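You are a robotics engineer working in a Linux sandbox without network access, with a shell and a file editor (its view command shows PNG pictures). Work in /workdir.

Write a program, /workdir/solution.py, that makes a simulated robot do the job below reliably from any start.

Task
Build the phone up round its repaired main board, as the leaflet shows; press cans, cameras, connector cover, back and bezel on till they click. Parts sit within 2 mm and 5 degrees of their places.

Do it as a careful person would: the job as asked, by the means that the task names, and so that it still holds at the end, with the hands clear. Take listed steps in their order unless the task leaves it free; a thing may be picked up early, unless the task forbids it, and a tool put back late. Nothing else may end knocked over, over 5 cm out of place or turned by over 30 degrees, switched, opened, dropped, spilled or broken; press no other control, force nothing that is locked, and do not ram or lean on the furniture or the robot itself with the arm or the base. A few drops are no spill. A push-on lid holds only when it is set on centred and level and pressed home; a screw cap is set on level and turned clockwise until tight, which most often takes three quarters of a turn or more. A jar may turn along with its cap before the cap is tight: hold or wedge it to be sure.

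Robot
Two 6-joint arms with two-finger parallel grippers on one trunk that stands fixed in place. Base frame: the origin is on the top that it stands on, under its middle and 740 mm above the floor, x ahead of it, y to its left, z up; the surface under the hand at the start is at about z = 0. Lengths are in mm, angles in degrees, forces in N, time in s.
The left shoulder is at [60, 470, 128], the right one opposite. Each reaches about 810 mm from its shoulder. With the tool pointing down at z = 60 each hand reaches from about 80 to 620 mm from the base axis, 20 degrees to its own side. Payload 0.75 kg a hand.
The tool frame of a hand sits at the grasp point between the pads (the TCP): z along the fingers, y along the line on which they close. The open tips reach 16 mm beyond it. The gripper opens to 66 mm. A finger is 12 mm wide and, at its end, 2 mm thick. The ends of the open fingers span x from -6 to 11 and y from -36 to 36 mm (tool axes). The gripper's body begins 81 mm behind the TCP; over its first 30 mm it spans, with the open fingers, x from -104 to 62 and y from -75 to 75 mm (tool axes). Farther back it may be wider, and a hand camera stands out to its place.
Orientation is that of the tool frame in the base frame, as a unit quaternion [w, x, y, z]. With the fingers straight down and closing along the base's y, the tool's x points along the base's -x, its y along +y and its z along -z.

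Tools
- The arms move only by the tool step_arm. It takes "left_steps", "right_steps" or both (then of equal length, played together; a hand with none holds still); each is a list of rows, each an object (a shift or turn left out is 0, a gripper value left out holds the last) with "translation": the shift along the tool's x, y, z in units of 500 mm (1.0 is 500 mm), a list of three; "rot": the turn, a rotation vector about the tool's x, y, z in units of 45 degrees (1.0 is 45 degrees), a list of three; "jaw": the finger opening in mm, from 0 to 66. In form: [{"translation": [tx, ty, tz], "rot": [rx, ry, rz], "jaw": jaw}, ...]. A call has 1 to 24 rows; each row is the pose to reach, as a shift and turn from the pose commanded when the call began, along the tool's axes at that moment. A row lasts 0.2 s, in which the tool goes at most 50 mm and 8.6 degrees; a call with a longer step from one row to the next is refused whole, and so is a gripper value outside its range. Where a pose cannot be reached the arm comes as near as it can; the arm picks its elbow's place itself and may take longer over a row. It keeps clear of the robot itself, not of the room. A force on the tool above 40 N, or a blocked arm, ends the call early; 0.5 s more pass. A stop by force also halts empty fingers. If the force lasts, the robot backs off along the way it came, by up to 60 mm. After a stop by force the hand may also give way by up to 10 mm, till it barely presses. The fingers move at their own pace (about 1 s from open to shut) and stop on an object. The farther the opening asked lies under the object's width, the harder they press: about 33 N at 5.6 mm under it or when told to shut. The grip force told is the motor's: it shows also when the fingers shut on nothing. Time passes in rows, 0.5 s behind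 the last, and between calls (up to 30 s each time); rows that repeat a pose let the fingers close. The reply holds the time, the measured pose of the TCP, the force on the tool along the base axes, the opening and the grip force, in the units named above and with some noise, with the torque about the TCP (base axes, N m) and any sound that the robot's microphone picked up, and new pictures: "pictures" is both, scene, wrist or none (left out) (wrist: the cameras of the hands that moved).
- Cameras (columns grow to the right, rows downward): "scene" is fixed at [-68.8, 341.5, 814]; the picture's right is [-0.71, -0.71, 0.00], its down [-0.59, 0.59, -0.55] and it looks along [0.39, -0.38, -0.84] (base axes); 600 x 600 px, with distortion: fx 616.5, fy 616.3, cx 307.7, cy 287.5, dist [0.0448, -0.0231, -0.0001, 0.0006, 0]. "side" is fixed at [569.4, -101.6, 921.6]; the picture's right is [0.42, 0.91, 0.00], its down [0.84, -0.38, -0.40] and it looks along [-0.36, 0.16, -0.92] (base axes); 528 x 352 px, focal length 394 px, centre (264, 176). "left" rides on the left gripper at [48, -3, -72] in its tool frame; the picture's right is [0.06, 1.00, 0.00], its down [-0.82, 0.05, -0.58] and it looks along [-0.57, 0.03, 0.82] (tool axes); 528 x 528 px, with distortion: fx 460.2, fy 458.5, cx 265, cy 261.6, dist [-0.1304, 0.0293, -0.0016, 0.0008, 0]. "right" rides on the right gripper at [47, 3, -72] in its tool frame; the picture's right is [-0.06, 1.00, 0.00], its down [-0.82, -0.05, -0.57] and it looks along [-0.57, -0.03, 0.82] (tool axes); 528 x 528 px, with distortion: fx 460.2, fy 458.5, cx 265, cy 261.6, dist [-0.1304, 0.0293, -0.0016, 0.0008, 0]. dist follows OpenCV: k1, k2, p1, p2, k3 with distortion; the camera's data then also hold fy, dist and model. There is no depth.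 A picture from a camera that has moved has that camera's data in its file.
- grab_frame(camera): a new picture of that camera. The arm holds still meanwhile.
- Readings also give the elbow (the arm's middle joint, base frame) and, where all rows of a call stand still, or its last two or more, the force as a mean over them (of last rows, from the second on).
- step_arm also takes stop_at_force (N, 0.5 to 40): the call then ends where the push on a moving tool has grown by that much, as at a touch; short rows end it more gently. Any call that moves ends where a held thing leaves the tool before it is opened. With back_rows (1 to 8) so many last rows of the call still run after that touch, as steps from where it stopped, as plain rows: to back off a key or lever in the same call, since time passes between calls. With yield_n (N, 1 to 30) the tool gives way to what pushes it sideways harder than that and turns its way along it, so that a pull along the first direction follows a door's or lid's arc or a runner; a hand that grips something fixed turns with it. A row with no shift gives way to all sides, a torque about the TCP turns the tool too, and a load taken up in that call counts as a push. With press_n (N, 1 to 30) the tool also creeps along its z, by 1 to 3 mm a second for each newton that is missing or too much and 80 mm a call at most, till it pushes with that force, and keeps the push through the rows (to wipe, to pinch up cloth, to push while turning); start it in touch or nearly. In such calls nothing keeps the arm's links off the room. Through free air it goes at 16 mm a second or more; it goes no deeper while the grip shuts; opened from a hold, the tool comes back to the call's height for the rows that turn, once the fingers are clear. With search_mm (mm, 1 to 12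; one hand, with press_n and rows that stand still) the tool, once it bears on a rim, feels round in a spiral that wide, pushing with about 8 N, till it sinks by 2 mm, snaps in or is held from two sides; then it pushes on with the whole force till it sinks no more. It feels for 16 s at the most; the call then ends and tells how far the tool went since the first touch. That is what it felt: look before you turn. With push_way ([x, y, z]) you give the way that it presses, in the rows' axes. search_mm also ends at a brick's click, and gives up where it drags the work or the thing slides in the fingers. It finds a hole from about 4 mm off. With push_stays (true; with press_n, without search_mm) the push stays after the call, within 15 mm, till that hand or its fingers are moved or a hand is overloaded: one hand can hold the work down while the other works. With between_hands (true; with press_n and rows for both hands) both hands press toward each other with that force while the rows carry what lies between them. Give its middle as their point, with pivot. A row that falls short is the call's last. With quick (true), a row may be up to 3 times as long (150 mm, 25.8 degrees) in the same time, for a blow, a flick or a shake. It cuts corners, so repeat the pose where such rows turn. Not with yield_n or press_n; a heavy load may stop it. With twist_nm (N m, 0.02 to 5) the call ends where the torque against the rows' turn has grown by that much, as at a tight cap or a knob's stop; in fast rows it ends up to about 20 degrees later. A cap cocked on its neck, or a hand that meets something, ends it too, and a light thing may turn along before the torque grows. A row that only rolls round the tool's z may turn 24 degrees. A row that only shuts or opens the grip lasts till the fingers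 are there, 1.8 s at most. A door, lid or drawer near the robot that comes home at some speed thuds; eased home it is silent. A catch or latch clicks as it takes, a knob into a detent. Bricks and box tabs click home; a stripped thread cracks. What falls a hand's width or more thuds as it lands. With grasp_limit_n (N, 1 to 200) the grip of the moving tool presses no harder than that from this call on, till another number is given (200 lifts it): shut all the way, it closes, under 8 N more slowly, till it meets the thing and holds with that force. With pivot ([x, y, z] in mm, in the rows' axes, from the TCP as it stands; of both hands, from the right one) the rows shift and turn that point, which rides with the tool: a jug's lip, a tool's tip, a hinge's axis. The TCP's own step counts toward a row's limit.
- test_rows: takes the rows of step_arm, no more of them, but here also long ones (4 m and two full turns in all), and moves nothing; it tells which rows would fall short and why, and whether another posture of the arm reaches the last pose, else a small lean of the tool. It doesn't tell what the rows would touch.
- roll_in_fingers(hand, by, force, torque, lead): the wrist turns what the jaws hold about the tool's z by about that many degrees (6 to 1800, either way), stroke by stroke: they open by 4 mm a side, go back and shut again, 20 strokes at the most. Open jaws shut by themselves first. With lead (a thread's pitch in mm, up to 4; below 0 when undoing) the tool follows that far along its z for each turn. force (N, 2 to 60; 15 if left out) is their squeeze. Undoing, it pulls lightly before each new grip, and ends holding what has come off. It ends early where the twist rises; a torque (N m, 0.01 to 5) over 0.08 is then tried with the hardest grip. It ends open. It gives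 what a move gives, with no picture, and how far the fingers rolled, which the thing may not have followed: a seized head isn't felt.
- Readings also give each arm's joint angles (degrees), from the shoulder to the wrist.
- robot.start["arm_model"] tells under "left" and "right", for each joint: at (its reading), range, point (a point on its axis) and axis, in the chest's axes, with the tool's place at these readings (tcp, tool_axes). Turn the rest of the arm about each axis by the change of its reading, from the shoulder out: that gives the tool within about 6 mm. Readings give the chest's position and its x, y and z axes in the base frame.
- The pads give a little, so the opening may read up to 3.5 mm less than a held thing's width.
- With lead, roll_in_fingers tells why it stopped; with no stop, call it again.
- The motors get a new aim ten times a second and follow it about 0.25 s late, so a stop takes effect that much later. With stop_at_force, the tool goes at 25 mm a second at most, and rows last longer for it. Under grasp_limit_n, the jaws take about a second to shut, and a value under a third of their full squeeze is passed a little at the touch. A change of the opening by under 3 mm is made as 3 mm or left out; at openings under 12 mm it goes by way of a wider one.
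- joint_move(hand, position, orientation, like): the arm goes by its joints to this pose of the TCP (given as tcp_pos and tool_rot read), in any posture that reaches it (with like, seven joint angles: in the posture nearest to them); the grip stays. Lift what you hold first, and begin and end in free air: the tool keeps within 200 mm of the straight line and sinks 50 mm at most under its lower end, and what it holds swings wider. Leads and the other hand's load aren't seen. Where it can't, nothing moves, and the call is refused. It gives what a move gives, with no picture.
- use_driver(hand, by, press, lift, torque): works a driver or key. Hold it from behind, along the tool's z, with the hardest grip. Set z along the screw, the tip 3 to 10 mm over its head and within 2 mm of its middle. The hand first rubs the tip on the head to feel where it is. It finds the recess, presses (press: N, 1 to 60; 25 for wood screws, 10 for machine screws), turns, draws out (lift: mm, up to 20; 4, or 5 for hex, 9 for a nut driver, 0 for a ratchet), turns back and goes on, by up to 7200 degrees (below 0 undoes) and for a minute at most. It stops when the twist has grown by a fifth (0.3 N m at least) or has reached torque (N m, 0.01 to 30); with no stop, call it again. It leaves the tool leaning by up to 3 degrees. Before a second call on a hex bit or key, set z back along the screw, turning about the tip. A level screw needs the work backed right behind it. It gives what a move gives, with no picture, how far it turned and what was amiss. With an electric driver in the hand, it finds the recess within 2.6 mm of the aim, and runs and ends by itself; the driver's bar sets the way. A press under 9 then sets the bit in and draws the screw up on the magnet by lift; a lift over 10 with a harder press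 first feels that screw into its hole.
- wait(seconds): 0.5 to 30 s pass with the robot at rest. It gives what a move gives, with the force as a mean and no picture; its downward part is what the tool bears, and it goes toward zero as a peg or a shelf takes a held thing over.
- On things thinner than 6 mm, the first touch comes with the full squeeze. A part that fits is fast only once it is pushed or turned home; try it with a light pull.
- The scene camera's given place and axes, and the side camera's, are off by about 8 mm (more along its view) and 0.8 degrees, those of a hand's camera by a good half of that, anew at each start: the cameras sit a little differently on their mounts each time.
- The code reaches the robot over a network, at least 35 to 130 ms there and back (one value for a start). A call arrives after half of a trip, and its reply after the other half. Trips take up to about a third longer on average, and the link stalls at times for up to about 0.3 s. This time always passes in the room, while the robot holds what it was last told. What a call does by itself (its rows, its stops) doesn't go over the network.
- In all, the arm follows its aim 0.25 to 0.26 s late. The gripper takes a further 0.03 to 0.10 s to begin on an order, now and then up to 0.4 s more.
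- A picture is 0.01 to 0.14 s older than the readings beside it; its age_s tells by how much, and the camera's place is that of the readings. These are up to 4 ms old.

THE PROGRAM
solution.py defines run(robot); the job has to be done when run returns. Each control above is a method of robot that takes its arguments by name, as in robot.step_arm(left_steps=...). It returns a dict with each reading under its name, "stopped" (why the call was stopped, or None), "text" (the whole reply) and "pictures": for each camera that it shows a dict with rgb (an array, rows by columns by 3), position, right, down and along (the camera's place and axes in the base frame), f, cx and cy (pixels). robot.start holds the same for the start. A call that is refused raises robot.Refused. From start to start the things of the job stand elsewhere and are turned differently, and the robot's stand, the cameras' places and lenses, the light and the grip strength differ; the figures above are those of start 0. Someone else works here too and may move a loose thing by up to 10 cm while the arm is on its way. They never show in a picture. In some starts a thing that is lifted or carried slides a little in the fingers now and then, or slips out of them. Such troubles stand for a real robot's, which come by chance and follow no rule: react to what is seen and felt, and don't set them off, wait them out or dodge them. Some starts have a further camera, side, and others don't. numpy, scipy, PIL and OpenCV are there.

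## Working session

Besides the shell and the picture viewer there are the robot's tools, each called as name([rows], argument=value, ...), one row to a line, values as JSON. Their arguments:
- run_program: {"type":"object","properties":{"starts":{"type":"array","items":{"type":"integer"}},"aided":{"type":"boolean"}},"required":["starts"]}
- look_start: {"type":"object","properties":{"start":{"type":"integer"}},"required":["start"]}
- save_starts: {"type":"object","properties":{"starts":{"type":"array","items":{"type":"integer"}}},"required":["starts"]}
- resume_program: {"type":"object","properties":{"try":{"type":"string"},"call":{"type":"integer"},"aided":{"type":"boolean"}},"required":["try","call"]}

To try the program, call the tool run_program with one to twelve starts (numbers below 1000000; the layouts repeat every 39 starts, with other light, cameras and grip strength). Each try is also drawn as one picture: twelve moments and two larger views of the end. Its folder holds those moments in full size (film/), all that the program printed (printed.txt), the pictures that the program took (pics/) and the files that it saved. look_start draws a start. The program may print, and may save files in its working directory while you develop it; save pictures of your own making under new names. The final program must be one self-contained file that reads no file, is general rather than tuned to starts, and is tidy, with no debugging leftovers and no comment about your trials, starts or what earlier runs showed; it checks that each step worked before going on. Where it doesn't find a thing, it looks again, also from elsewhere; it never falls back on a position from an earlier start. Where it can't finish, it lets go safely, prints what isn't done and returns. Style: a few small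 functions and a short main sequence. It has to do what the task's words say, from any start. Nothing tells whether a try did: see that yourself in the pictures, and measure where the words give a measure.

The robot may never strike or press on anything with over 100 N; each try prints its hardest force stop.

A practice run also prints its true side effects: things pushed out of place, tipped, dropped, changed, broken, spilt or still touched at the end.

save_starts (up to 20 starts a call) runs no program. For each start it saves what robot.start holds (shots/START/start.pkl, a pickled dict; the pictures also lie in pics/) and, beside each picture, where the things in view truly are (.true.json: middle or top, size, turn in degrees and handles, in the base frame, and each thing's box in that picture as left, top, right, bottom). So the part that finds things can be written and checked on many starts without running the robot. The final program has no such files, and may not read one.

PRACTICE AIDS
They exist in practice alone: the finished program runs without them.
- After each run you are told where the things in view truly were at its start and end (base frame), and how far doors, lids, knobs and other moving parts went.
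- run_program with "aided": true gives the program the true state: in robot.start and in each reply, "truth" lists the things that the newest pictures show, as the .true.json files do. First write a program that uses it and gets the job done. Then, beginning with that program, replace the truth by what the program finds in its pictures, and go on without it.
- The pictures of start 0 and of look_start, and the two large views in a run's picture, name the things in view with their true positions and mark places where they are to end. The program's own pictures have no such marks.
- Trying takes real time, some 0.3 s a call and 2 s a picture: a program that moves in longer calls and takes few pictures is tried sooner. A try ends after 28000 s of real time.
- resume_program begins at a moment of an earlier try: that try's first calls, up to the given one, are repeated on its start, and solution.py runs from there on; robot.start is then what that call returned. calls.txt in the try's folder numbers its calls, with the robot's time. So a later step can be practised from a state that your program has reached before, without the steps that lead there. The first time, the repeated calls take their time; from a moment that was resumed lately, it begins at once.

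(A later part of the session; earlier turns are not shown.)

run_program(starts=[93,94,95,96,97,98,100,102,103,104,105,106])

```text
start 93: the program ran to its end; ended at 1337 s after 870 calls; force stops 0; side effects: none; picture: runs/056_start93/film.png
truly, at the start (base frame, mm): repaired main board middle [196.0, 154.0, 16.0], turned -70.0 degrees; phone earpiece middle [337.0, 118.0, 15.0], turned -70.0 degrees; coin motor middle [224.0, 79.0, 15.0], turned -70.0 degrees; loudspeaker box middle [358.0, 220.0, 16.0], turned -70.0 degrees; small charging board middle [383.0, 154.0, 15.0], turned -70.0 degrees; flat phone battery middle [230.0, -158.0, 15.0], turned -96.0 degrees; charging coil plate middle [309.0, -167.0, 13.0], turned -96.0 degrees; sim card carrier middle [395.0, -165.0, 15.0], turned -96.0 degrees; large shield can middle [254.0, 186.0, 14.0], turned -70.0 degrees; small shield can middle [269.0, 144.0, 14.0], turned -70.0 degrees; connector cover middle [286.0, 99.0, 14.0], turned -70.0 degrees; large camera middle [305.0, 205.0, 15.0], turned -70.0 degrees; small camera middle [321.0, 163.0, 15.0], turned -70.0 degrees; teal phone back middle [269.0, -258.0, 14.0], turned -96.0 degrees; camera bezel middle [392.0, -237.0, 14.0], turned -96.0 degrees; open phone frame middle [308.0, -50.0, 27.0], turned -90.0 degrees
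truly, at the end (base frame, mm): repaired main board middle [349.0, -50.0, 28.0], turned -90.0 degrees; coin motor middle [265.0, -34.0, 27.0], turned -90.0 degrees; loudspeaker box middle [246.0, -33.0, 28.0], turned -90.0 degrees; small charging board middle [246.0, -63.0, 27.0], turned -90.0 degrees; flat phone battery middle [301.0, -51.0, 27.0], turned -90.0 degrees; charging coil plate middle [301.0, -51.0, 30.0], turned -90.0 degrees; large shield can middle [354.0, -51.0, 27.0], turned -91.0 degrees; teal phone back middle [308.0, -50.0, 32.0], turned -90.0 degrees; camera bezel middle [350.0, -32.0, 34.0], turned -90.0 degrees; black spacer middle [293.0, -527.0, 10.0], turned -90.0 degrees; thumb nut middle [341.0, -527.0, 12.0], turned -90.0 degrees; wide parts board middle [304.0, -217.0, 7.0], turned -96.0 degrees; small heat pad middle [225.0, -553.0, 10.0], turned -90.0 degrees; black spacer middle [293.0, -572.0, 10.0], turned -90.0 degrees; thumb nut middle [341.0, -572.0, 12.0], turned -90.0 degrees; clamp parts board middle [323.0, -595.0, 7.0], turned -90.0 degrees
The phone is built up.

start 94: the program ran to its end; ended at 1572 s after 991 calls; force stops 0; side effects: none; picture: runs/056_start94/film.png
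truly, at the start (base frame, mm): repaired main board middle [260.0, 180.0, 16.0], turned -88.0 degrees; phone earpiece middle [383.0, 101.0, 15.0], turned -88.0 degrees; coin motor middle [263.0, 100.0, 15.0], turned -88.0 degrees; loudspeaker box middle [435.0, 191.0, 16.0], turned -88.0 degrees; small charging board middle [438.0, 121.0, 15.0], turned -88.0 degrees; flat phone battery middle [284.0, -180.0, 15.0], turned -86.0 degrees; charging coil plate middle [363.0, -175.0, 13.0], turned -86.0 degrees; sim card carrier middle [447.0, -157.0, 15.0], turned -86.0 degrees; large shield can middle [325.0, 192.0, 14.0], turned -88.0 degrees; small shield can middle [327.0, 147.0, 14.0], turned -88.0 degrees; connector cover middle [329.0, 99.0, 14.0], turned -88.0 degrees; large camera middle [380.0, 194.0, 15.0], turned -88.0 degrees; small camera middle [382.0, 149.0, 15.0], turned -88.0 degrees; teal phone back middle [340.0, -272.0, 14.0], turned -86.0 degrees; camera bezel middle [457.0, -229.0, 14.0], turned -86.0 degrees; open phone frame middle [358.0, -50.0, 27.0], turned -90.0 degrees
truly, at the end (base frame, mm): repaired main board middle [399.0, -51.0, 28.0], turned -90.0 degrees; coin motor middle [315.0, -33.0, 27.0], turned -90.0 degrees; loudspeaker box middle [297.0, -33.0, 28.0], turned -90.0 degrees; small charging board middle [296.0, -62.0, 27.0], turned -89.0 degrees; flat phone battery middle [351.0, -50.0, 27.0], turned -90.0 degrees; charging coil plate middle [351.0, -50.0, 30.0], turned -90.0 degrees; sim card carrier middle [315.0, -70.0, 27.0], turned -90.0 degrees; large shield can middle [404.0, -52.0, 27.0], turned -91.0 degrees; small shield can middle [395.0, -71.0, 27.0], turned -91.0 degrees; connector cover middle [385.0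, -52.0, 27.0], turned -91.0 degrees; teal phone back middle [358.0, -50.0, 32.0], turned -90.0 degrees; camera bezel middle [400.0, -31.0, 34.0], turned -91.0 degrees; black spacer middle [343.0, -527.0, 10.0], turned -90.0 degrees; small heat pad middle [275.0, -553.0, 10.0], turned -90.0 degrees; wide parts board middle [367.0, -225.0, 7.0], turned -86.0 degrees; thumb nut middle [391.0, -527.0, 12.0], turned -90.0 degrees
The phone is built up.

start 95: the program ran to its end; ended at 1514 s after 945 calls; force stops 0; side effects: none; picture: runs/056_start95/film.png
truly, at the start (base frame, mm): repaired main board middle [231.0, 229.0, 16.0], turned -115.0 degrees; phone earpiece middle [304.0, 103.0, 15.0], turned -115.0 degrees; coin motor middle [197.0, 157.0, 15.0], turned -115.0 degrees; loudspeaker box middle [392.0, 160.0, 16.0], turned -115.0 degrees; small charging board middle [362.0, 96.0, 15.0], turned -115.0 degrees; flat phone battery middle [246.0, -194.0, 15.0], turned -86.0 degrees; charging coil plate middle [326.0, -189.0, 13.0], turned -86.0 degrees; sim card carrier middle [410.0, -171.0, 15.0], turned -86.0 degrees; large shield can middle [294.0, 211.0, 14.0], turned -115.0 degrees; small shield can middle [275.0, 170.0, 14.0], turned -115.0 degrees; connector cover middle [255.0, 127.0, 14.0], turned -115.0 degrees; large camera middle [344.0, 187.0, 15.0], turned -115.0 degrees; small camera middle [325.0, 147.0, 15.0], turned -115.0 degrees; teal phone back middle [302.0, -286.0, 14.0], turned -86.0 degrees; camera bezel middle [420.0, -242.0, 14.0], turned -86.0 degrees; open phone frame middle [308.0, -50.0, 27.0], turned -90.0 degrees
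truly, at the end (base frame, mm): repaired main board middle [348.0, -51.0, 28.0], turned -90.0 degrees; coin motor middle [265.0, -34.0, 27.0], turned -90.0 degrees; loudspeaker box middle [247.0, -33.0, 28.0], turned -90.0 degrees; small charging board middle [246.0, -63.0, 27.0], turned -91.0 degrees; flat phone battery middle [302.0, -50.0, 27.0], turned -90.0 degrees; charging coil plate middle [301.0, -51.0, 30.0], turned -90.0 degrees; large shield can middle [353.0, -52.0, 27.0], turned -90.0 degrees; small shield can middle [344.0, -71.0, 27.0], turned -90.0 degrees; connector cover middle [335.0, -52.0, 27.0], turned -90.0 degrees; large camera middle [357.0, -32.0, 28.0], turned -90.0 degrees; teal phone back middle [308.0, -50.0, 32.0], turned -90.0 degrees; camera bezel middle [349.0, -31.0, 34.0], turned -90.0 degrees; black spacer middle [293.0, -527.0, 10.0], turned -90.0 degrees; wide parts board middle [329.0, -239.0, 7.0], turned -86.0 degrees; thumb nut middle [341.0, -527.0, 12.0], turned -90.0 degrees; small heat pad middle [225.0, -553.0, 10.0], turned -90.0 degrees
coil plate: stopped in row 10 (right hand): the held thing left the tool
confirm coil plate True [ 316. -140.    4.] -> [ 316.1 -140.3    3.7] tilt 8 t=1053
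grip coil plate right [ 0.   0.  -2.7] yaw -0 lean 0 frame
coil plate: stopped in row 5 (right hand): the held thing left the tool
confirm coil plate True [ 316. -139.    3.] -> [ 316.1 -138.4    3.3] tilt 7 t=1118
grip coil plate right [ 0.    0.   -2.51] yaw -0 lean 0 frame
The phone is built up.

start 96: the program ran to its end; ended at 1372 s after 883 calls; force stops 0; side effects: none; picture: runs/056_start96/film.png
truly, at the start (base frame, mm): repaired main board middle [219.0, 218.0, 16.0], turned -96.0 degrees; phone earpiece middle [330.0, 123.0, 15.0], turned -96.0 degrees; coin motor middle [211.0, 139.0, 15.0], turned -96.0 degrees; loudspeaker box middle [394.0, 205.0, 16.0], turned -96.0 degrees; small charging board middle [386.0, 136.0, 15.0], turned -96.0 degrees; flat phone battery middle [181.0, -217.0, 15.0], turned -93.0 degrees; charging coil plate middle [261.0, -222.0, 13.0], turned -93.0 degrees; sim card carrier middle [347.0, -215.0, 15.0], turned -93.0 degrees; large shield can middle [285.0, 221.0, 14.0], turned -96.0 degrees; small shield can middle [280.0, 177.0, 14.0], turned -96.0 degrees; connector cover middle [275.0, 129.0, 14.0], turned -96.0 degrees; large camera middle [339.0, 216.0, 15.0], turned -96.0 degrees; small camera middle [335.0, 171.0, 15.0], turned -96.0 degrees; teal phone back middle [226.0, -315.0, 14.0], turned -93.0 degrees; camera bezel middle [348.0, -287.0, 14.0], turned -93.0 degrees; open phone frame middle [308.0, -50.0, 27.0], turned -90.0 degrees
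truly, at the end (base frame, mm): repaired main board middle [348.0, -51.0, 28.0], turned -90.0 degrees; coin motor middle [265.0, -33.0, 27.0], turned -90.0 degrees; loudspeaker box middle [247.0, -33.0, 28.0], turned -90.0 degrees; small charging board middle [246.0, -62.0, 27.0], turned -90.0 degrees; flat phone battery middle [301.0, -50.0, 27.0], turned -90.0 degrees; charging coil plate middle [301.0, -51.0, 30.0], turned -90.0 degrees; sim card carrier middle [265.0, -70.0, 27.0], turned -90.0 degrees; large shield can middle [353.0, -52.0, 27.0], turned -90.0 degrees; connector cover middle [335.0, -52.0, 27.0], turned -90.0 degrees; teal phone back middle [308.0, -50.0, 32.0], turned -90.0 degrees; camera bezel middle [349.0, -31.0, 34.0], turned -90.0 degrees; wide parts board middle [258.0, -272.0, 7.0], turned -93.0 degrees; black spacer middle [293.0, -527.0, 10.0], turned -90.0 degrees; thumb nut middle [341.0, -527.0, 12.0], turned -90.0 degrees; small heat pad middle [225.0, -553.0, 10.0], turned -90.0 degrees; black spacer middle [293.0, -572.0, 10.0], turned -90.0 degrees
The phone is built up.

start 97: the program ran to its end; ended at 1492 s after 976 calls; force stops 0; side effects: none; picture: runs/056_start97/film.png
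truly, at the start (base frame, mm): repaired main board middle [228.0, 138.0, 16.0], turned -93.0 degrees; phone earpiece middle [343.0, 48.0, 15.0], turned -93.0 degrees; coin motor middle [224.0, 58.0, 15.0], turned -93.0 degrees; loudspeaker box middle [403.0, 133.0, 16.0], turned -93.0 degrees; small charging board middle [399.0, 63.0, 15.0], turned -93.0 degrees; flat phone battery middle [191.0, -194.0, 15.0], turned -88.0 degrees; charging coil plate middle [271.0, -192.0, 13.0], turned -88.0 degrees; sim card carrier middle [355.0, -177.0, 15.0], turned -88.0 degrees; large shield can middle [294.0, 144.0, 14.0], turned -93.0 degrees; small shield can middle [291.0, 99.0, 14.0], turned -93.0 degrees; connector cover middle [289.0, 51.0, 14.0], turned -93.0 degrees; large camera middle [348.0, 141.0, 15.0], turned -93.0 degrees; small camera middle [346.0, 96.0, 15.0], turned -93.0 degrees; teal phone back middle [244.0, -288.0, 14.0], turned -88.0 degrees; camera bezel middle [363.0, -249.0, 14.0], turned -88.0 degrees; open phone frame middle [358.0, -50.0, 27.0], turned -90.0 degrees
truly, at the end (base frame, mm): repaired main board middle [398.0, -51.0, 28.0], turned -90.0 degrees; coin motor middle [315.0, -34.0, 27.0], turned -90.0 degrees; loudspeaker box middle [297.0, -32.0, 28.0], turned -90.0 degrees; small charging board middle [296.0, -62.0, 27.0], turned -90.0 degrees; flat phone battery middle [351.0, -50.0, 27.0], turned -90.0 degrees; charging coil plate middle [351.0, -50.0, 30.0], turned -90.0 degrees; sim card carrier middle [315.0, -70.0, 27.0], turned -90.0 degrees; large shield can middle [403.0, -52.0, 27.0], turned -90.0 degrees; small shield can middle [394.0, -71.0, 27.0], turned -90.0 degrees; connector cover middle [385.0, -52.0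, 27.0], turned -92.0 degrees; large camera middle [407.0, -32.0, 28.0], turned -91.0 degrees; teal phone back middle [358.0, -50.0, 32.0], turned -90.0 degrees; camera bezel middle [399.0, -31.0, 34.0], turned -91.0 degrees; wide parts board middle [272.0, -242.0, 7.0], turned -88.0 degrees; black spacer middle [343.0, -527.0, 10.0], turned -90.0 degrees; small heat pad middle [275.0, -553.0, 10.0], turned -90.0 degrees
regrip coil plate 51.3 [ 1.59 -0.05  0.  ]
The phone is built up.

start 98: the program ran to its end; ended at 596 s after 404 calls; force stops 0; side effects: none; picture: runs/056_start98/film.png
truly, at the start (base frame, mm): repaired main board middle [200.0, 190.0, 16.0], turned -75.0 degrees; phone earpiece middle [337.0, 140.0, 15.0], turned -75.0 degrees; coin motor middle [221.0, 113.0, 15.0], turned -75.0 degrees; loudspeaker box middle [368.0, 239.0, 16.0], turned -75.0 degrees; small charging board middle [386.0, 172.0, 15.0], turned -75.0 degrees; flat phone battery middle [235.0, -222.0, 15.0], turned -57.0 degrees; charging coil plate middle [302.0, -178.0, 13.0], turned -57.0 degrees; sim card carrier middle [367.0, -122.0, 15.0], turned -57.0 degrees; large shield can middle [261.0, 216.0, 14.0], turned -75.0 degrees; small shield can middle [272.0, 173.0, 14.0], turned -75.0 degrees; connector cover middle [284.0, 126.0, 14.0], turned -75.0 degrees; large camera middle [314.0, 230.0, 15.0], turned -75.0 degrees; small camera middle [325.0, 187.0, 15.0], turned -75.0 degrees; teal phone back middle [328.0, -274.0, 14.0], turned -57.0 degrees; camera bezel middle [410.0, -180.0, 14.0], turned -57.0 degrees; open phone frame middle [358.0, 0.0, 27.0], turned -90.0 degrees
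truly, at the end (base frame, mm): repaired main board middle [401.0, 0.0, 29.0], turned -90.0 degrees; phone earpiece middle [337.0, 140.0, 15.0], turned -75.0 degrees; coin motor middle [221.0, 113.0, 15.0], turned -75.0 degrees; loudspeaker box middle [368.0, 239.0, 16.0], turned -75.0 degrees; small charging board middle [386.0, 172.0, 15.0], turned -75.0 degrees; flat phone battery middle [235.0, -222.0, 15.0], turned -57.0 degrees; charging coil plate middle [302.0, -178.0, 13.0], turned -57.0 degrees; sim card carrier middle [367.0, -122.0, 15.0], turned -57.0 degrees; large shield can middle [261.0, 216.0, 14.0], turned -75.0 degrees; small shield can middle [272.0, 173.0, 14.0], turned -75.0 degrees; connector cover middle [284.0, 126.0, 14.0], turned -75.0 degrees; large camera middle [314.0, 230.0, 15.0], turned -75.0 degrees; small camera middle [325.0, 187.0, 15.0], turned -75.0 degrees; teal phone back middle [328.0, -274.0, 14.0], turned -57.0 degrees; camera bezel middle [410.0, -180.0, 14.0], turned -57.0 degrees; small heat pad middle [275.0, -503.0, 10.0], turned -90.0 degrees
BAD placed main board on frame [ 0.74  0.21  0.55  1.06 -0.34  0.05]
main board: the main board cannot be gripped where it lies
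confirm main board True [399.  -2.  26.] -> [400.5  -2.1  26.4] tilt 4 t=139
main board: the main board cannot be gripped where it lies
confirm main board True [400.  -2.  26.] -> [399.7  -2.   26.5] tilt 5 t=173
main board: the main board cannot be gripped where it lies
confirm main board True [400.  -2.  27.] -> [399.9  -2.   26.4] tilt 5 t=207
main board: the main board cannot be gripped where it lies
confirm main board True [400.  -2.  26.] -> [399.8  -2.1  26.3] tilt 5 t=241
main board: the main board cannot be gripped where it lies
confirm main board True [400.  -2.  26.] -> [399.6  -2.1  26.5] tilt 5 t=275
main board: the main board cannot be gripped where it lies
confirm main board True [400.  -2.  26.] -> [399.7  -2.3  26.4] tilt 5 t=309
main board: the main board cannot be gripped where it lies
confirm main board True [400.  -2.  26.] -> [399.7  -2.3  26.6] tilt 5 t=344
main board: the main board cannot be gripped where it lies
confirm main board True [400.  -2.  27.] -> [399.7  -2.4  26.5] tilt 5 t=378
main board: the main board cannot be gripped where it lies
confirm main board True [400.  -3.  26.] -> [399.6  -2.5  26.4] tilt 5 t=413
main board: the main board cannot be gripped where it lies
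confirm main board True [400.  -3.  26.] -> [399.6  -2.6  26.4] tilt 5 t=448
main board: the main board cannot be gripped where it lies
confirm main board True [400.  -3.  26.] -> [399.6  -2.7  26.5] tilt 5 t=482
main board: the main board cannot be gripped where it lies
confirm main board True [400.  -3.  27.] -> [399.7  -2.6  26.4] tilt 5 t=516
main board: the main board cannot be gripped where it lies
confirm main board True [400.  -3.  26.] -> [399.6  -2.7  26.4] tilt 5 t=550
main board: the main board cannot be gripped where it lies
confirm main board True [400.  -3.  26.] -> [399.7  -2.8  26.4] tilt 5 t=584
main board: the main board cannot be gripped where it lies
Not done, as the main board would not go in: main board, large can, small can, large camera, small camera, connector cover, coin motor, earpiece, charging board, loudspeaker, battery, coil plate, SIM carrier, back, bezel

start 100: the program ran to its end; ended at 1447 s after 919 calls; force stops 0; side effects: none; picture: runs/056_start100/film.png
truly, at the start (base frame, mm): repaired main board middle [106.0, 213.0, 16.0], turned -99.0 degrees; phone earpiece middle [212.0, 113.0, 15.0], turned -99.0 degrees; coin motor middle [94.0, 134.0, 15.0], turned -99.0 degrees; loudspeaker box middle [279.0, 192.0, 16.0], turned -99.0 degrees; small charging board middle [269.0, 123.0, 15.0], turned -99.0 degrees; flat phone battery middle [213.0, -193.0, 15.0], turned -71.0 degrees; charging coil plate middle [289.0, -167.0, 13.0], turned -71.0 degrees; sim card carrier middle [366.0, -129.0, 15.0], turned -71.0 degrees; large shield can middle [171.0, 214.0, 14.0], turned -99.0 degrees; small shield can middle [165.0, 169.0, 14.0], turned -99.0 degrees; connector cover middle [158.0, 122.0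, 14.0], turned -99.0 degrees; large camera middle [226.0, 205.0, 15.0], turned -99.0 degrees; small camera middle [219.0, 161.0, 15.0], turned -99.0 degrees; teal phone back middle [291.0, -267.0, 14.0], turned -71.0 degrees; camera bezel middle [394.0, -195.0, 14.0], turned -71.0 degrees; thumb nut middle [341.0, -477.0, 12.0], turned -90.0 degrees
truly, at the end (base frame, mm): repaired main board middle [348.0, 1.0, 28.0], turned -90.0 degrees; loudspeaker box middle [247.0, 18.0, 28.0], turned -90.0 degrees; small charging board middle [247.0, -12.0, 27.0], turned -89.0 degrees; flat phone battery middle [301.0, 0.0, 27.0], turned -90.0 degrees; charging coil plate middle [301.0, 0.0, 30.0], turned -90.0 degrees; sim card carrier middle [265.0, -19.0, 27.0], turned -90.0 degrees; large shield can middle [353.0, 0.0, 27.0], turned -90.0 degrees; teal phone back middle [308.0, 0.0, 32.0], turned -90.0 degrees; camera bezel middle [349.0, 19.0, 34.0], turned -90.0 degrees; black spacer middle [293.0, -477.0, 10.0], turned -90.0 degrees; small heat pad middle [225.0, -503.0, 10.0], turned -90.0 degrees; thumb nut middle [341.0, -477.0, 12.0], turned -90.0 degrees; black spacer middle [293.0, -522.0, 10.0], turned -90.0 degrees; thumb nut middle [341.0, -522.0, 12.0], turned -90.0 degrees; wide parts board middle [305.0, -215.0, 7.0], turned -71.0 degrees; clamp parts board middle [323.0, -545.0, 7.0], turned -90.0 degrees
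The phone is built up.

start 102: the program ran to its end; ended at 1482 s after 1030 calls; force stops 0; side effects: none; picture: runs/056_start102/film.png
truly, at the start (base frame, mm): repaired main board middle [184.0, 196.0, 16.0], turned -106.0 degrees; phone earpiece middle [277.0, 84.0, 15.0], turned -106.0 degrees; coin motor middle [162.0, 119.0, 15.0], turned -106.0 degrees; loudspeaker box middle [354.0, 154.0, 16.0], turned -106.0 degrees; small charging board middle [335.0, 87.0, 15.0], turned -106.0 degrees; flat phone battery middle [188.0, -193.0, 15.0], turned -98.0 degrees; charging coil plate middle [267.0, -205.0, 13.0], turned -98.0 degrees; sim card carrier middle [353.0, -206.0, 15.0], turned -98.0 degrees; large shield can middle [249.0, 188.0, 14.0], turned -106.0 degrees; small shield can middle [237.0, 145.0, 14.0], turned -106.0 degrees; connector cover middle [224.0, 99.0, 14.0], turned -106.0 degrees; large camera middle [302.0, 174.0, 15.0], turned -106.0 degrees; small camera middle [290.0, 130.0, 15.0], turned -106.0 degrees; teal phone back middle [224.0, -295.0, 14.0], turned -98.0 degrees; camera bezel middle [347.0, -278.0, 14.0], turned -98.0 degrees; open phone frame middle [308.0, -50.0, 27.0], turned -90.0 degrees
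truly, at the end (base frame, mm): repaired main board middle [348.0, -51.0, 28.0], turned -90.0 degrees; coin motor middle [265.0, -33.0, 27.0], turned -90.0 degrees; loudspeaker box middle [247.0, -32.0, 28.0], turned -90.0 degrees; small charging board middle [246.0, -63.0, 27.0], turned -91.0 degrees; flat phone battery middle [301.0, -50.0, 27.0], turned -90.0 degrees; charging coil plate middle [302.0, -51.0, 30.0], turned -90.0 degrees; sim card carrier middle [265.0, -70.0, 27.0], turned -90.0 degrees; large shield can middle [353.0, -52.0, 27.0], turned -90.0 degrees; teal phone back middle [308.0, -50.0, 32.0], turned -90.0 degrees; camera bezel middle [350.0, -32.0, 34.0], turned -91.0 degrees; wide parts board middle [260.0, -255.0, 7.0], turned -98.0 degrees; black spacer middle [293.0, -527.0, 10.0], turned -90.0 degrees; thumb nut middle [341.0, -527.0, 12.0], turned -90.0 degrees; small heat pad middle [225.0, -553.0, 10.0], turned -90.0 degrees; black spacer middle [293.0, -572.0, 10.0], turned -90.0 degrees; thumb nut middle [341.0, -572.0, 12.0], turned -90.0 degrees
The phone is built up.

start 103: the program ran to its end; ended at 37 s after 27 calls; force stops 0; side effects: none; picture: runs/056_start103/film.png
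truly, at the start (base frame, mm): repaired main board middle [255.0, 249.0, 16.0], turned -110.0 degrees; phone earpiece middle [340.0, 130.0, 15.0], turned -110.0 degrees; coin motor middle [228.0, 173.0, 15.0], turned -110.0 degrees; loudspeaker box middle [422.0, 195.0, 16.0], turned -110.0 degrees; small charging board middle [398.0, 129.0, 15.0], turned -110.0 degrees; flat phone battery middle [260.0, -222.0, 15.0], turned -69.0 degrees; charging coil plate middle [334.0, -193.0, 13.0], turned -69.0 degrees; sim card carrier middle [409.0, -151.0, 15.0], turned -69.0 degrees; large shield can middle [320.0, 236.0, 14.0], turned -110.0 degrees; small shield can middle [305.0, 194.0, 14.0], turned -110.0 degrees; connector cover middle [289.0, 149.0, 14.0], turned -110.0 degrees; large camera middle [372.0, 218.0, 15.0], turned -110.0 degrees; small camera middle [357.0, 175.0, 15.0], turned -110.0 degrees; teal phone back middle [341.0, -293.0, 14.0], turned -69.0 degrees; camera bezel middle [440.0, -216.0, 14.0], turned -69.0 degrees; open phone frame middle [358.0, 0.0, 27.0], turned -90.0 degrees
truly, at the end (base frame, mm): repaired main board middle [255.0, 249.0, 16.0], turned -110.0 degrees; phone earpiece middle [340.0, 130.0, 15.0], turned -110.0 degrees; coin motor middle [228.0, 173.0, 15.0], turned -110.0 degrees; loudspeaker box middle [422.0, 195.0, 16.0], turned -110.0 degrees; small charging board middle [398.0, 129.0, 15.0], turned -110.0 degrees; flat phone battery middle [260.0, -222.0, 15.0], turned -69.0 degrees; charging coil plate middle [334.0, -193.0, 13.0], turned -69.0 degrees; sim card carrier middle [409.0, -151.0, 15.0], turned -69.0 degrees; large shield can middle [320.0, 236.0, 14.0], turned -110.0 degrees; small shield can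 middle [305.0, 194.0, 14.0], turned -110.0 degrees; connector cover middle [289.0, 149.0, 14.0], turned -110.0 degrees; large camera middle [372.0, 218.0, 15.0], turned -110.0 degrees; small camera middle [357.0, 175.0, 15.0], turned -110.0 degrees; teal phone back middle [341.0, -293.0, 14.0], turned -69.0 degrees; camera bezel middle [440.0, -216.0, 14.0], turned -69.0 degrees; small heat pad middle [275.0, -503.0, 10.0], turned -90.0 degrees
Not done, as the fingers were not made out: main board, large can, small can, large camera, small camera, connector cover, coin motor, earpiece, charging board, loudspeaker, battery, coil plate, SIM carrier, back, bezel

start 104: the program ran to its end; ended at 1349 s after 903 calls; force stops 0; side effects: none; picture: runs/056_start104/film.png
truly, at the start (base frame, mm): repaired main board middle [210.0, 206.0, 16.0], turned -108.0 degrees; phone earpiece middle [299.0, 90.0, 15.0], turned -108.0 degrees; coin motor middle [185.0, 129.0, 15.0], turned -108.0 degrees; loudspeaker box middle [378.0, 157.0, 16.0], turned -108.0 degrees; small charging board middle [356.0, 90.0, 15.0], turned -108.0 degrees; flat phone battery middle [119.0, -212.0, 15.0], turned -86.0 degrees; charging coil plate middle [199.0, -207.0, 13.0], turned -86.0 degrees; sim card carrier middle [283.0, -190.0, 15.0], turned -86.0 degrees; large shield can middle [275.0, 195.0, 14.0], turned -108.0 degrees; small shield can middle [261.0, 152.0, 14.0], turned -108.0 degrees; connector cover middle [246.0, 107.0, 14.0], turned -108.0 degrees; large camera middle [327.0, 178.0, 15.0], turned -108.0 degrees; small camera middle [313.0, 135.0, 15.0], turned -108.0 degrees; teal phone back middle [175.0, -304.0, 14.0], turned -86.0 degrees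; camera bezel middle [292.0, -261.0, 14.0], turned -86.0 degrees; open phone frame middle [308.0, -50.0, 27.0], turned -90.0 degrees
truly, at the end (base frame, mm): repaired main board middle [349.0, -51.0, 28.0], turned -89.0 degrees; coin motor middle [265.0, -33.0, 27.0], turned -90.0 degrees; loudspeaker box middle [247.0, -32.0, 28.0], turned -90.0 degrees; small charging board middle [247.0, -62.0, 27.0], turned -91.0 degrees; flat phone battery middle [301.0, -50.0, 27.0], turned -90.0 degrees; charging coil plate middle [301.0, -50.0, 30.0], turned -90.0 degrees; sim card carrier middle [266.0, -69.0, 27.0], turned -90.0 degrees; large shield can middle [354.0, -51.0, 27.0], turned -89.0 degrees; connector cover middle [335.0, -52.0, 27.0], turned -90.0 degrees; teal phone back middle [308.0, -50.0, 32.0], turned -91.0 degrees; camera bezel middle [350.0, -32.0, 34.0], turned -91.0 degrees; wide parts board middle [202.0, -257.0, 7.0], turned -86.0 degrees; black spacer middle [293.0, -527.0, 10.0], turned -90.0 degrees; thumb nut middle [341.0, -527.0, 12.0], turned -90.0 degrees; small heat pad middle [225.0, -553.0, 10.0], turned -90.0 degrees; black spacer middle [293.0, -572.0, 10.0], turned -90.0 degrees
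regrip large can 21.6 [1.12 0.02 0.  ]
The phone is built up.

start 105: the program ran to its end; ended at 1391 s after 905 calls; force stops 0; side effects: none; picture: runs/056_start105/film.png
truly, at the start (base frame, mm): repaired main board middle [147.0, 187.0, 16.0], turned -90.0 degrees; phone earpiece middle [268.0, 105.0, 15.0], turned -90.0 degrees; coin motor middle [148.0, 107.0, 15.0], turned -90.0 degrees; loudspeaker box middle [322.0, 194.0, 16.0], turned -90.0 degrees; small charging board middle [323.0, 124.0, 15.0], turned -90.0 degrees; flat phone battery middle [238.0, -161.0, 15.0], turned -101.0 degrees; charging coil plate middle [316.0, -176.0, 13.0], turned -101.0 degrees; sim card carrier middle [402.0, -181.0, 15.0], turned -101.0 degrees; large shield can middle [212.0, 198.0, 14.0], turned -90.0 degrees; small shield can middle [213.0, 153.0, 14.0], turned -90.0 degrees; connector cover middle [213.0, 105.0, 14.0], turned -90.0 degrees; large camera middle [267.0, 198.0, 15.0], turned -90.0 degrees; small camera middle [268.0, 153.0, 15.0], turned -90.0 degrees; teal phone back middle [269.0, -264.0, 14.0], turned -101.0 degrees; camera bezel middle [393.0, -252.0, 14.0], turned -101.0 degrees; open phone frame middle [308.0, -50.0, 27.0], turned -90.0 degrees
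truly, at the end (base frame, mm): repaired main board middle [348.0, -51.0, 28.0], turned -90.0 degrees; coin motor middle [265.0, -33.0, 27.0], turned -90.0 degrees; loudspeaker box middle [247.0, -33.0, 28.0], turned -90.0 degrees; small charging board middle [247.0, -62.0, 27.0], turned -90.0 degrees; flat phone battery middle [301.0, -51.0, 27.0], turned -90.0 degrees; charging coil plate middle [301.0, -51.0, 30.0], turned -90.0 degrees; sim card carrier middle [265.0, -70.0, 27.0], turned -91.0 degrees; large shield can middle [353.0, -52.0, 27.0], turned -91.0 degrees; small shield can middle [344.0, -71.0, 27.0], turned -87.0 degrees; connector cover middle [335.0, -52.0, 27.0], turned -90.0 degrees; large camera middle [357.0, -32.0, 28.0], turned -91.0 degrees; teal phone back middle [308.0, -50.0, 32.0], turned -91.0 degrees; camera bezel middle [350.0, -32.0, 34.0], turned -90.0 degrees; wide parts board middle [307.0, -225.0, 7.0], turned -101.0 degrees; black spacer middle [293.0, -527.0, 10.0], turned -90.0 degrees; thumb nut middle [341.0, -527.0, 12.0], turned -90.0 degrees
The phone is built up.

start 106: the program ran to its end; ended at 1447 s after 940 calls; force stops 0; side effects: none; picture: runs/056_start106/film.png
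truly, at the start (base frame, mm): repaired main board middle [217.0, 177.0, 16.0], turned -87.0 degrees; phone earpiece middle [341.0, 100.0, 15.0], turned -87.0 degrees; coin motor middle [221.0, 97.0, 15.0], turned -87.0 degrees; loudspeaker box middle [391.0, 191.0, 16.0], turned -87.0 degrees; small charging board middle [395.0, 121.0, 15.0], turned -87.0 degrees; flat phone battery middle [206.0, -230.0, 15.0], turned -78.0 degrees; charging coil plate middle [284.0, -214.0, 13.0], turned -78.0 degrees; sim card carrier middle [365.0, -184.0, 15.0], turned -78.0 degrees; large shield can middle [281.0, 190.0, 14.0], turned -87.0 degrees; small shield can middle [283.0, 145.0, 14.0], turned -87.0 degrees; connector cover middle [286.0, 97.0, 14.0], turned -87.0 degrees; large camera middle [336.0, 193.0, 15.0], turned -87.0 degrees; small camera middle [338.0, 148.0, 15.0], turned -87.0 degrees; teal phone back middle [275.0, -313.0, 14.0], turned -78.0 degrees; camera bezel middle [385.0, -253.0, 14.0], turned -78.0 degrees; open phone frame middle [308.0, -50.0, 27.0], turned -90.0 degrees
truly, at the end (base frame, mm): repaired main board middle [348.0, -51.0, 28.0], turned -90.0 degrees; coin motor middle [266.0, -33.0, 27.0], turned -90.0 degrees; loudspeaker box middle [247.0, -33.0, 28.0], turned -90.0 degrees; small charging board middle [247.0, -63.0, 27.0], turned -90.0 degrees; flat phone battery middle [302.0, -51.0, 27.0], turned -90.0 degrees; charging coil plate middle [301.0, -50.0, 30.0], turned -90.0 degrees; sim card carrier middle [265.0, -70.0, 27.0], turned -90.0 degrees; large shield can middle [353.0, -52.0, 27.0], turned -90.0 degrees; teal phone back middle [308.0, -50.0, 32.0], turned -90.0 degrees; camera bezel middle [350.0, -32.0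, 34.0], turned -90.0 degrees; wide parts board middle [295.0, -262.0, 7.0], turned -78.0 degrees; black spacer middle [293.0, -527.0, 10.0], turned -90.0 degrees; thumb nut middle [341.0, -527.0, 12.0], turned -90.0 degrees; small heat pad middle [225.0, -553.0, 10.0], turned -90.0 degrees; black spacer middle [293.0, -572.0, 10.0], turned -90.0 degrees; thumb nut middle [341.0, -572.0, 12.0], turned -90.0 degrees
The phone is built up.
```

```bash
cd /workdir && head -c 5000 runs/056_start103/full.txt; ls runs/056_start103 runs/056_start103/pics; echo; sed -n 1,110p runs/056_start98/full.txt | cut -c1-200
```

```text
  v001 fingers          n  84 share 0.98 [-1.56  0.88  3.15  0.03 -0.03  0.33] sd [4.53 3.39 5.48 0.41] 0.0s g0
  v002 fingers          n  84 share 0.78 [ 3.09  4.81  1.32 -0.29 -0.04 -0.01] sd [4.53 3.39 5.48 0.41] 0.0s g1
  v003 right mat        n 281 share 0.89 [ 0.58 -0.58 -2.49 -1.   -3.2   0.62] sd [ 5.  5. 10.  3.] 0.6s g1
  v003 right mat        n 268 share 0.90 [ 0.   -0.03  0.04  0.   -0.03 -0.01] sd [1.25 1.25 2.5  0.75] 0.2s g1
  v003 right mat        n 115 share 0.32 [12.6  -0.5  13.82 -0.18 -1.43  0.02] sd [ 5.  5. 10.  3.] 0.4s g0
  v003 right mat        n 125 share 0.27 [ 0.07  0.04  0.01  0.02  0.01 -0.01] sd [1.25 1.25 2.5  0.75] 0.1s g0
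  v003 right mat        n 132 share 0.39 [ 10.89 -14.89 -10.8    0.98  -4.97   2.09] sd [ 5.  5. 10.  3.] 0.5s g0
  v003 right mat        n 195 share 0.30 [ 0.64 -2.11  1.04 -0.11 -0.35 -0.01] sd [1.25 1.25 2.5  0.75] 0.1s g0
  v004 fingers          n  84 share 0.53 [-0.11  0.1  -0.14  0.21 -0.07  0.31] sd [0.14 0.09 0.21 0.26] 0.0s g3
  v005 fingers          n  84 share 0.67 [-0.13  0.12 -0.21  0.21 -0.02  0.39] sd [0.14 0.09 0.21 0.26] 0.0s g4
  v006 fingers          n  84 share 0.59 [-0.13  0.1  -0.15  0.18 -0.07  0.32] sd [0.14 0.09 0.21 0.26] 0.0s g5
  v007 fingers          n  84 share 0.62 [-0.12  0.11 -0.16  0.21 -0.06  0.34] sd [0.14 0.09 0.21 0.26] 0.0s g6
  v008 fingers          n  84 share 0.68 [-0.13  0.12 -0.2   0.21 -0.02  0.38] sd [0.14 0.09 0.21 0.26] 0.0s g7
  v009 fingers          n  84 share 0.68 [-0.14  0.12 -0.21  0.22 -0.03  0.38] sd [0.14 0.09 0.21 0.26] 0.0s g8
  v010 fingers          n  84 share 0.67 [-0.13  0.12 -0.19  0.21 -0.03  0.36] sd [0.14 0.09 0.21 0.26] 0.0s g9
  v011 fingers          n  84 share 0.66 [-0.13  0.12 -0.19  0.21 -0.03  0.37] sd [0.14 0.09 0.21 0.26] 0.0s g10
  v012 fingers          n  84 share 0.63 [-0.12  0.11 -0.19  0.18 -0.01  0.35] sd [0.14 0.09 0.21 0.26] 0.0s g11
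Not done, as the fingers were not made out: main board, large can, small can, large camera, small camera, connector cover, coin motor, earpiece, charging board, loudspeaker, battery, coil plate, SIM carrier, back, bezel
runs/056_start103:
calls.txt
film
film.png
full.txt
log.pkl
looks.pkl
pics
printed.txt
solution.py
v001.jpg
v002.jpg
v003.jpg
v004.jpg
v005.jpg
v006.jpg
v007.jpg
v008.jpg
v009.jpg
v010.jpg
v011.jpg
v012.jpg

runs/056_start103/pics:
000_left.json
000_left.png
000_right.json
000_right.png
000_scene.json
000_scene.png
000_side.json
000_side.png
003_scene.json
003_scene.png
006_right.json
006_right.png
010_right.json
010_right.png
012_right.json
012_right.png
014_right.json
014_right.png
017_right.json
017_right.png
019_right.json
019_right.png
022_right.json
022_right.png
024_right.json
024_right.png
026_right.json
026_right.png
029_right.json
029_right.png

  v001 fingers          n  84 share 0.98 [ 2.14  2.06 -1.04  0.16 -0.14 -0.07] sd [4.53 3.39 5.48 0.41] 0.0s g0
  v002 fingers          n  84 share 0.96 [ 5.38  1.58 -0.68 -0.32 -0.03 -0.13] sd [4.53 3.39 5.48 0.41] 0.0s g1
  v003 right mat        n 309 share 0.90 [ 0.98 -3.   -0.27  1.62 -4.72 -2.22] sd [ 5.  5. 10.  3.] 0.5s g0
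  v003 right mat        n 296 share 0.90 [-0.03 -0.03 -0.03  0.05 -0.06 -0.04] sd [1.25 1.25 2.5  0.75] 0.1s g1
  v003 right mat        n  66 share 0.37 [15.11 -5.35 10.09 -1.74 -0.46  4.13] sd [ 5.  5. 10.  3.] 0.2s g0
  v003 right mat        n  67 share 0.36 [-0.01 -0.07  0.14 -0.02 -0.01  0.11] sd [1.25 1.25 2.5  0.75] 0.1s g0
  v004 fingers          n  84 share 0.85 [-0.02  0.    0.03  0.01 -0.01 -0.  ] sd [0.09 0.05 0.13 0.13] 0.0s g3
  v005 jig              n 493 share 0.83 [ 2.14 -3.    0.26 -0.51  0.45 -0.27] sd [ 5.  5. 10.  3.] 0.5s g0
  v005 jig              n 488 share 0.83 [ 0.01 -0.01  0.01  0.    0.   -0.01] sd [1.25 1.25 2.5  0.75] 0.2s g0
  v005 jig              n 526 share 0.68 [-2.03  3.04  0.07  0.34 -0.38 -0.36] sd [ 5.  5. 10.  3.] 0.5s g1
  v005 jig              n 522 share 0.68 [-0.01  0.    0.01  0.   -0.01  0.  ] sd [1.25 1.25 2.5  0.75] 0.2s g1
  v005 jig              n 651 share 0.17 [-1.71 -3.4  11.63 -4.19 -0.23 -4.76] sd [ 5.  5. 10.  3.] 0.6s g1
  v005 jig              n 573 share 0.18 [ 0.15 -0.02 -0.01 -0.03 -0.02  0.06] sd [1.25 1.25 2.5  0.75] 0.2s g2
  v006 jig              n 483 share 0.84 [-0.31  0.2   0.31  0.06  0.08  0.02] sd [0.33 0.32 0.38 0.15] 0.1s g0
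  v006 frame            n1161 share 0.76 [-0.13  0.05  0.02  0.02 -0.02 -0.02] sd [0.47 0.47 0.29 0.37] 0.1s g0
  v006 frame            n1161 share 0.76 [-0.14  0.05  0.02  0.02 -0.01 -0.02] sd [0.76 0.76 0.29 0.62] 0.3s g2
  v007 left mat         n 522 share 0.81 [ 0.67  0.2  -2.34  3.44  2.83 -0.94] sd [ 5.  5. 10.  3.] 0.6s g1
  v007 left mat         n 512 share 0.81 [ 0.   -0.01  0.01  0.02  0.03 -0.  ] sd [1.25 1.25 2.5  0.75] 0.2s g0
  v007 left mat         n 362 share 0.22 [-4.51 -0.89 -2.53  2.53 -0.06  7.36] sd [ 5.  5. 10.  3.] 0.6s g2
  v007 left mat         n 296 share 0.22 [-0.06 -0.1  -0.15  0.07  0.01  0.03] sd [1.25 1.25 2.5  0.75] 0.2s g0
  v007 left mat         n 348 share 0.12 [-2.07 -7.06  6.66  1.13 -0.27 -2.07] sd [ 5.  5. 10.  3.] 0.6s g2
  v007 left mat         n 376 share 0.13 [-0.13 -0.21  0.07  0.05  0.02 -0.02] sd [1.25 1.25 2.5  0.75] 0.2s g0
  v008 fingers          n  84 share 0.93 [-0.02 -0.01  0.02 -0.01  0.   -0.  ] sd [0.09 0.05 0.13 0.14] 0.0s g3
  v009 jig              n 470 share 0.86 [-1.25 -0.8  -0.24 -0.16 -0.19 -0.93] sd [ 5.  5. 10.  3.] 0.6s g2
  v009 jig              n 470 share 0.86 [-0.    0.   -0.   -0.01 -0.   -0.  ] sd [1.25 1.25 2.5  0.75] 0.2s g2
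  v009 jig              n 619 share 0.71 [ 1.25  0.8  -0.25  0.15  0.15 -0.94] sd [ 5.  5. 10.  3.] 0.6s g1
  v009 jig              n 621 share 0.71 [ 0.01  0.    0.02  0.01  0.01 -0.01] sd [1.25 1.25 2.5  0.75] 0.2s g1
  v009 jig              n 576 share 0.15 [-2.02  0.76  8.75  0.27 -0.13  2.15] sd [ 5.  5. 10.  3.] 0.6s g1
  v009 jig              n 568 share 0.14 [-0.12 -0.08  0.19  0.03 -0.03  0.09] sd [1.25 1.25 2.5  0.75] 0.2s g1
  v010 jig              n 470 share 0.87 [ 0.32  0.    0.19 -0.01 -0.07 -0.01] sd [0.33 0.32 0.36 0.15] 0.1s g2
  v010 frame            n1281 share 0.71 [ 0.25 -0.1   0.05 -0.01  0.04  0.01] sd [0.29 0.28 0.27 0.27] 0.1s g1
  v010 frame            n1281 share 0.71 [ 0.37 -0.12  0.03 -0.01  0.01 -0.01] sd [0.67 0.66 0.27 0.57] 0.3s g2
== choose_grip t=44 main board left
== pick t=44 main board left
  v011 left mat         n 159 share 0.86 [ 2.13  0.59 -0.86  0.09  0.15 -0.01] sd [3.02 2.11 1.58 0.37] 0.4s g0
  v011 main board       n1316 share 0.84 [ 0.21 -0.03 -0.   -0.03 -0.04 -0.06] sd [1.66 1.66 0.19 2.92] 0.5s g0
  v012 left mat         n 115 share 0.89 [ 0.15  0.18  0.14  0.01 -0.06 -0.02] sd [0.3  0.21 0.34 0.11] 0.0s g0
  v012 main board       n1215 share 0.83 [-0.28  0.11  0.03 -0.02 -0.05 -0.12] sd [0.44 0.41 0.19 1.01] 0.3s g0
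  settle 5s [ 0.25 -0.01 -7.54  0.24  0.02  0.08] -> [-0.36  0.41 -0.68  0.45  0.21 -0.1 ]
  settle 4s [-0.36  0.41 -5.68  0.45  0.21 -0.1 ] -> [-0.45  0.08 -0.36  0.32  0.32 -0.17]
  v013 left mat         n 120 share 0.92 [ 0.03  0.17  0.05  0.02 -0.02  0.03] sd [0.29 0.19 0.3  0.09] 0.0s g0
  v013 main board       n1171 share 0.79 [ 0.12 -0.06  0.   -0.02 -0.04  0.04] sd [0.34 0.31 0.14 0.72] 0.3s g0
  v013 main board       n1171 share 0.80 [ 0.13 -0.06  0.   -0.02 -0.04  0.04] sd [0.69 0.68 0.14 0.87] 0.3s g0
  settle 4s [-0.34 -0.16 -0.35  0.27  0.3  -0.1 ] -> [-0.21 -0.07  0.25  0.27  0.32 -0.12]
== pinch t=68 main board left
  v014 left mat         n  89 share 0.82 [-0.01  0.04 -0.08  0.01  0.03  0.02] sd [0.23 0.15 0.22 0.07] 0.0s g0
  v014 main board       n1145 share 0.79 [-0.13  0.07 -0.03 -0.01 -0.03  0.02] sd [0.64 0.17 0.15 0.49] 0.3s g0
  v014 main board       n1145 share 0.79 [-0.13  0.08 -0.02 -0.   -0.03  0.03] sd [0.88 0.62 0.15 0.7 ] 0.3s g0
  ok held main board 37.5 [-0.41 -0.05 -1.68] tilt 12
  v015 left mat         n 132 share 0.71 [ 0.05  0.05  0.01  0.01 -0.02 -0.01] sd [0.24 0.16 0.25 0.07] 0.0s g0
  v015 main board       n1145 share 0.79 [ 0.02  0.   -0.02 -0.   -0.02  0.01] sd [0.14 0.11 0.15 0.33] 0.1s g0
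  v015 main board       n1145 share 0.79 [ 0.05  0.01 -0.08  0.02 -0.07  0.01] sd [0.25 0.23 1.51 0.6 ] 0.3s g0
== place t=74 main board left
  v016 jig              n  74 share 0.96 [-0.56  0.24 -0.12  0.11  0.03  0.03] sd [1.41 1.24 1.1  0.14] 0.2s g0
  v016 frame            n 116 share 0.64 [ 0.17  0.18 -0.3   0.03  0.02  0.15] sd [0.47 0.36 0.58 0.27] 0.1s g1
  v016 frame            n 116 share 0.67 [ 0.17  0.23 -0.23  0.02  0.03  0.3 ] sd [0.76 0.7  0.58 0.57] 0.1s g1
  v016 main board       n1133 share 0.80 [ 0.01  0.   -0.01 -0.02  0.    0.01] sd [0.1  0.04 0.12 0.13] 0.1s g0
  v016 main board       n1133 share 0.80 [ 0.02  0.01 -0.04 -0.1   0.    0.02] sd [0.22 0.2  1.5  0.52] 0.3s g0
  v017 jig              n  76 share 0.91 [-0.11 -0.24 -0.11  0.01 -0.02  0.03] sd [0.26 0.2  0.26 0.12] 0.0s g0
  v017 frame            n 137 share 0.37 [ 0.14 -0.01  0.09  0.    0.    0.  ] sd [0.18 0.11 0.24 0.14] 0.1s g2
  v017 frame            n 137 share 0.51 [ 0.17  1.45  0.05 -0.    0.01 -0.02] sd [0.63 0.61 0.24 0.52] 0.1s g1
  ok nudged frame [ 0.17  1.45  0.05 -0.    0.01 -0.02] 0.37->0.51
  v017 main board       n1144 share 0.78 [ 0.    0.   -0.01 -0.01  0.    0.  ] sd [0.08 0.03 0.1  0.09] 0.1s g0
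  v017 main board       n1144 share 0.78 [ 0.02  0.01 -0.03 -0.05  0.    0.01] sd [0.22 0.2  1.5  0.51] 0.3s g0
  settle 6s [  0.28  -0.34 -11.43   0.28   0.3   -0.17] -> [ 0.14  0.27 -0.84  0.35  0.24 -0.11]
  v018 jig              n  72 share 0.66 [ 0.02 -0.03  0.    0.02  0.    0.01] sd [0.21 0.18 0.27 0.11] 0.0s g0
  v018 frame            n 177 share 0.29 [-0.11  0.02 -0.03  0.01 -0.01 -0.03] sd [0.2  0.13 0.24 0.13] 0.1s g2
  v018 frame            n 177 share 0.35 [ 0.12  0.26  0.01 -0.    0.    0.15] sd [0.63 0.61 0.24 0.52] 0.2s g0
  v018 main board       n1142 share 0.78 [ 0.  0. -0. -0.  0.  0.] sd [0.07 0.02 0.09 0.08] 0.1s g0
  v018 main board       n1142 share 0.78 [ 0.01  0.   -0.02 -0.05 -0.    0.02] sd [0.21 0.2  1.5  0.51] 0.2s g0
  settle 8s [ 0.1   0.27 -1.83  0.35  0.22 -0.1 ] -> [-0.04  0.19 -0.33  0.42  0.31 -0.13]
  v019 jig              n  70 share 0.93 [ 0.12 -0.11 -0.03 -0.    0.01  0.01] sd [0.21 0.17 0.26 0.1 ] 0.0s g2
  v019 frame            n 171 share 0.22 [-0.05  0.02 -0.03  0.    0.01 -0.02] sd [0.18 0.13 0.23 0.13] 0.1s g1
  v019 frame            n 171 share 0.35 [-0.23  0.24  0.01  0.   -0.01 -0.02] sd [0.63 0.61 0.23 0.52] 0.2s g2
  v019 main board       n1143 share 0.78 [ 0.  0. -0. -0. -0.  0.] sd [0.07 0.02 0.08 0.07] 0.1s g0
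  v019 main board       n1143 share 0.78 [ 0.01  0.   -0.02 -0.06 -0.01  0.01] sd [0.21 0.2  1.5  0.5 ] 0.3s g0
  settle 0s [-0.14  0.19 -0.37  0.43  0.31 -0.13] -> [-0.14  0.19 -0.37  0.43  0.31 -0.13]
  v020 jig              n 155 share 0.94 [ 0.09  0.09  0.08  0.03 -0.04  0.01] sd [0.23 0.19 0.26 0.09] 0.1s g0
  v020 frame            n 310 share 0.53 [-0.07 -0.24  0.01 -0.01  0.01  0.01] sd [0.27 0.23 0.2  0.24] 0.1s g0
  v020 frame            n 310 share 0.64 [-0.09 -1.65  0.07  0.01  0.01  0.12] sd [0.66 0.64 0.2  0.55] 0.2s g0
  v020 main board       n1303 share 0.68 [ 0.73  0.21  0.57  1.06 -0.34  0.05] sd [1.01 1.   0.72 2.5 ] 0.4s g0
  v020 main board       n1303 share 0.68 [ 0.75  0.21  0.53  1.04 -0.38  0.05] sd [1.18 1.17 0.72 2.55] 0.5s g0
BAD placed main board on frame [ 0.74  0.21  0.55  1.06 -0.34  0.05]
== choose_grip t=108 main board left
main board: the main board cannot be gripped where it lies
== recover t=108 main board left
  v021 jig              n 494 share 0.85 [-0.18  0.14 -0.18  0.01  0.02 -0.02] sd [0.64 0.54 0.55 0.11] 0.2s g0
  v022 jig              n 461 share 0.86 [ 0.   -0.05 -0.06 -0.01  0.01  0.02] sd [0.29 0.32 0.31 0.09] 0.1s g0
  v022 frame            n1103 share 0.72 [-0.1  -1.54  0.03  0.01  0.    0.  ] sd [0.72 0.71 0.19 0.72] 0.3s g1
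  v022 frame            n1103 share 0.71 [-0.11 -1.57  0.03  0.01 -0.    0.01] sd [0.94 0.93 0.19 0.87] 0.3s g1
  v023 jig              n 356 share 0.93 [-0.37  0.14 -0.1  -0.    0.11  0.01] sd [0.77 0.69 0.44 0.11] 0.2s g0
  v023 frame            n 973 share 0.76 [-0.02 -0.02 -0.    0.01 -0.   -0.03] sd [0.15 0.21 0.2  0.14] 0.1s g1
  v023 frame            n 973 share 0.76 [-0.03 -0.02  0.    0.01  0.   -0.06] sd [0.62 0.64 0.2  0.52] 0.3s g1
  v024 jig              n 369 share 0.87 [ 0.35 -0.45  0.19 -0.04 -0.05 -0.01] sd [0.48 0.49 0.36 0.11] 0.2s g0
  v024 frame            n 919 share 0.68 [ 0.02 -0.03  0.03 -0.01 -0.    0.03] sd [0.14 0.14 0.14 0.12] 0.1s g1
  v024 frame            n 919 share 0.68 [ 0.03 -0.05  0.01 -0.   -0.01  0.07] sd [0.62 0.62 0.14 0.51] 0.3s g2
  v025 left mat         n 552 share 0.72 [ 0.17  0.1  -0.03  0.02 -0.   -0.02] sd [0.63 0.48 0.51 0.14] 0.1s g0
== confirm t=133 main board right
  v026 jig              n 311 share 0.91 [-0.14 -0.35 -0.52  0.01 -0.07  0.09] sd [1.49 0.97 1.32 0.14] 0.2s g0
  v026 frame            n 393 share 0.64 [-0.03  0.01 -0.   -0.02  0.   -0.03] sd [0.18 0.17 0.28 0.12] 0.1s g2
  v026 frame            n 393 share 0.64 [-0.05  0.    0.   -0.    0.   -0.07] sd [0.63 0.62 0.28 0.52] 0.2s g1
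  v026 main board       n1257 share 0.90 [-0.63  1.58  0.32  3.09  0.49  0.29] sd [1.73 1.73 0.75 5.  ] 0.5s g1
  v027 jig              n 270 share 0.94 [ 0.28 -0.05  0.07  0.02  0.06 -0.06] sd [0.99 0.92 0.37 0.13] 0.2s g0
  v027 frame            n 361 share 0.67 [-0.04  0.02  0.03 -0.02 -0.02 -0.02] sd [0.14 0.17 0.24 0.11] 0.1s g0
  v027 frame            n 361 share 0.68 [-0.11  0.06  0.01  0.01 -0.   -0.11] sd [0.62 0.62 0.24 0.51] 0.2s g0
  v027 main board       n1332 share 0.87 [ 0.16 -0.03  0.3   0.11 -0.19 -0.05] sd [0.26 0.19 0.59 0.27] 0.1s g1
confirm main board True [399.  -2.  26.] -> [400.5  -2.1  26.4] tilt 4 t=139
== choose_grip t=139 main board right
main board: the main board cannot be gripped where it lies
== recover t=139 main board right
```

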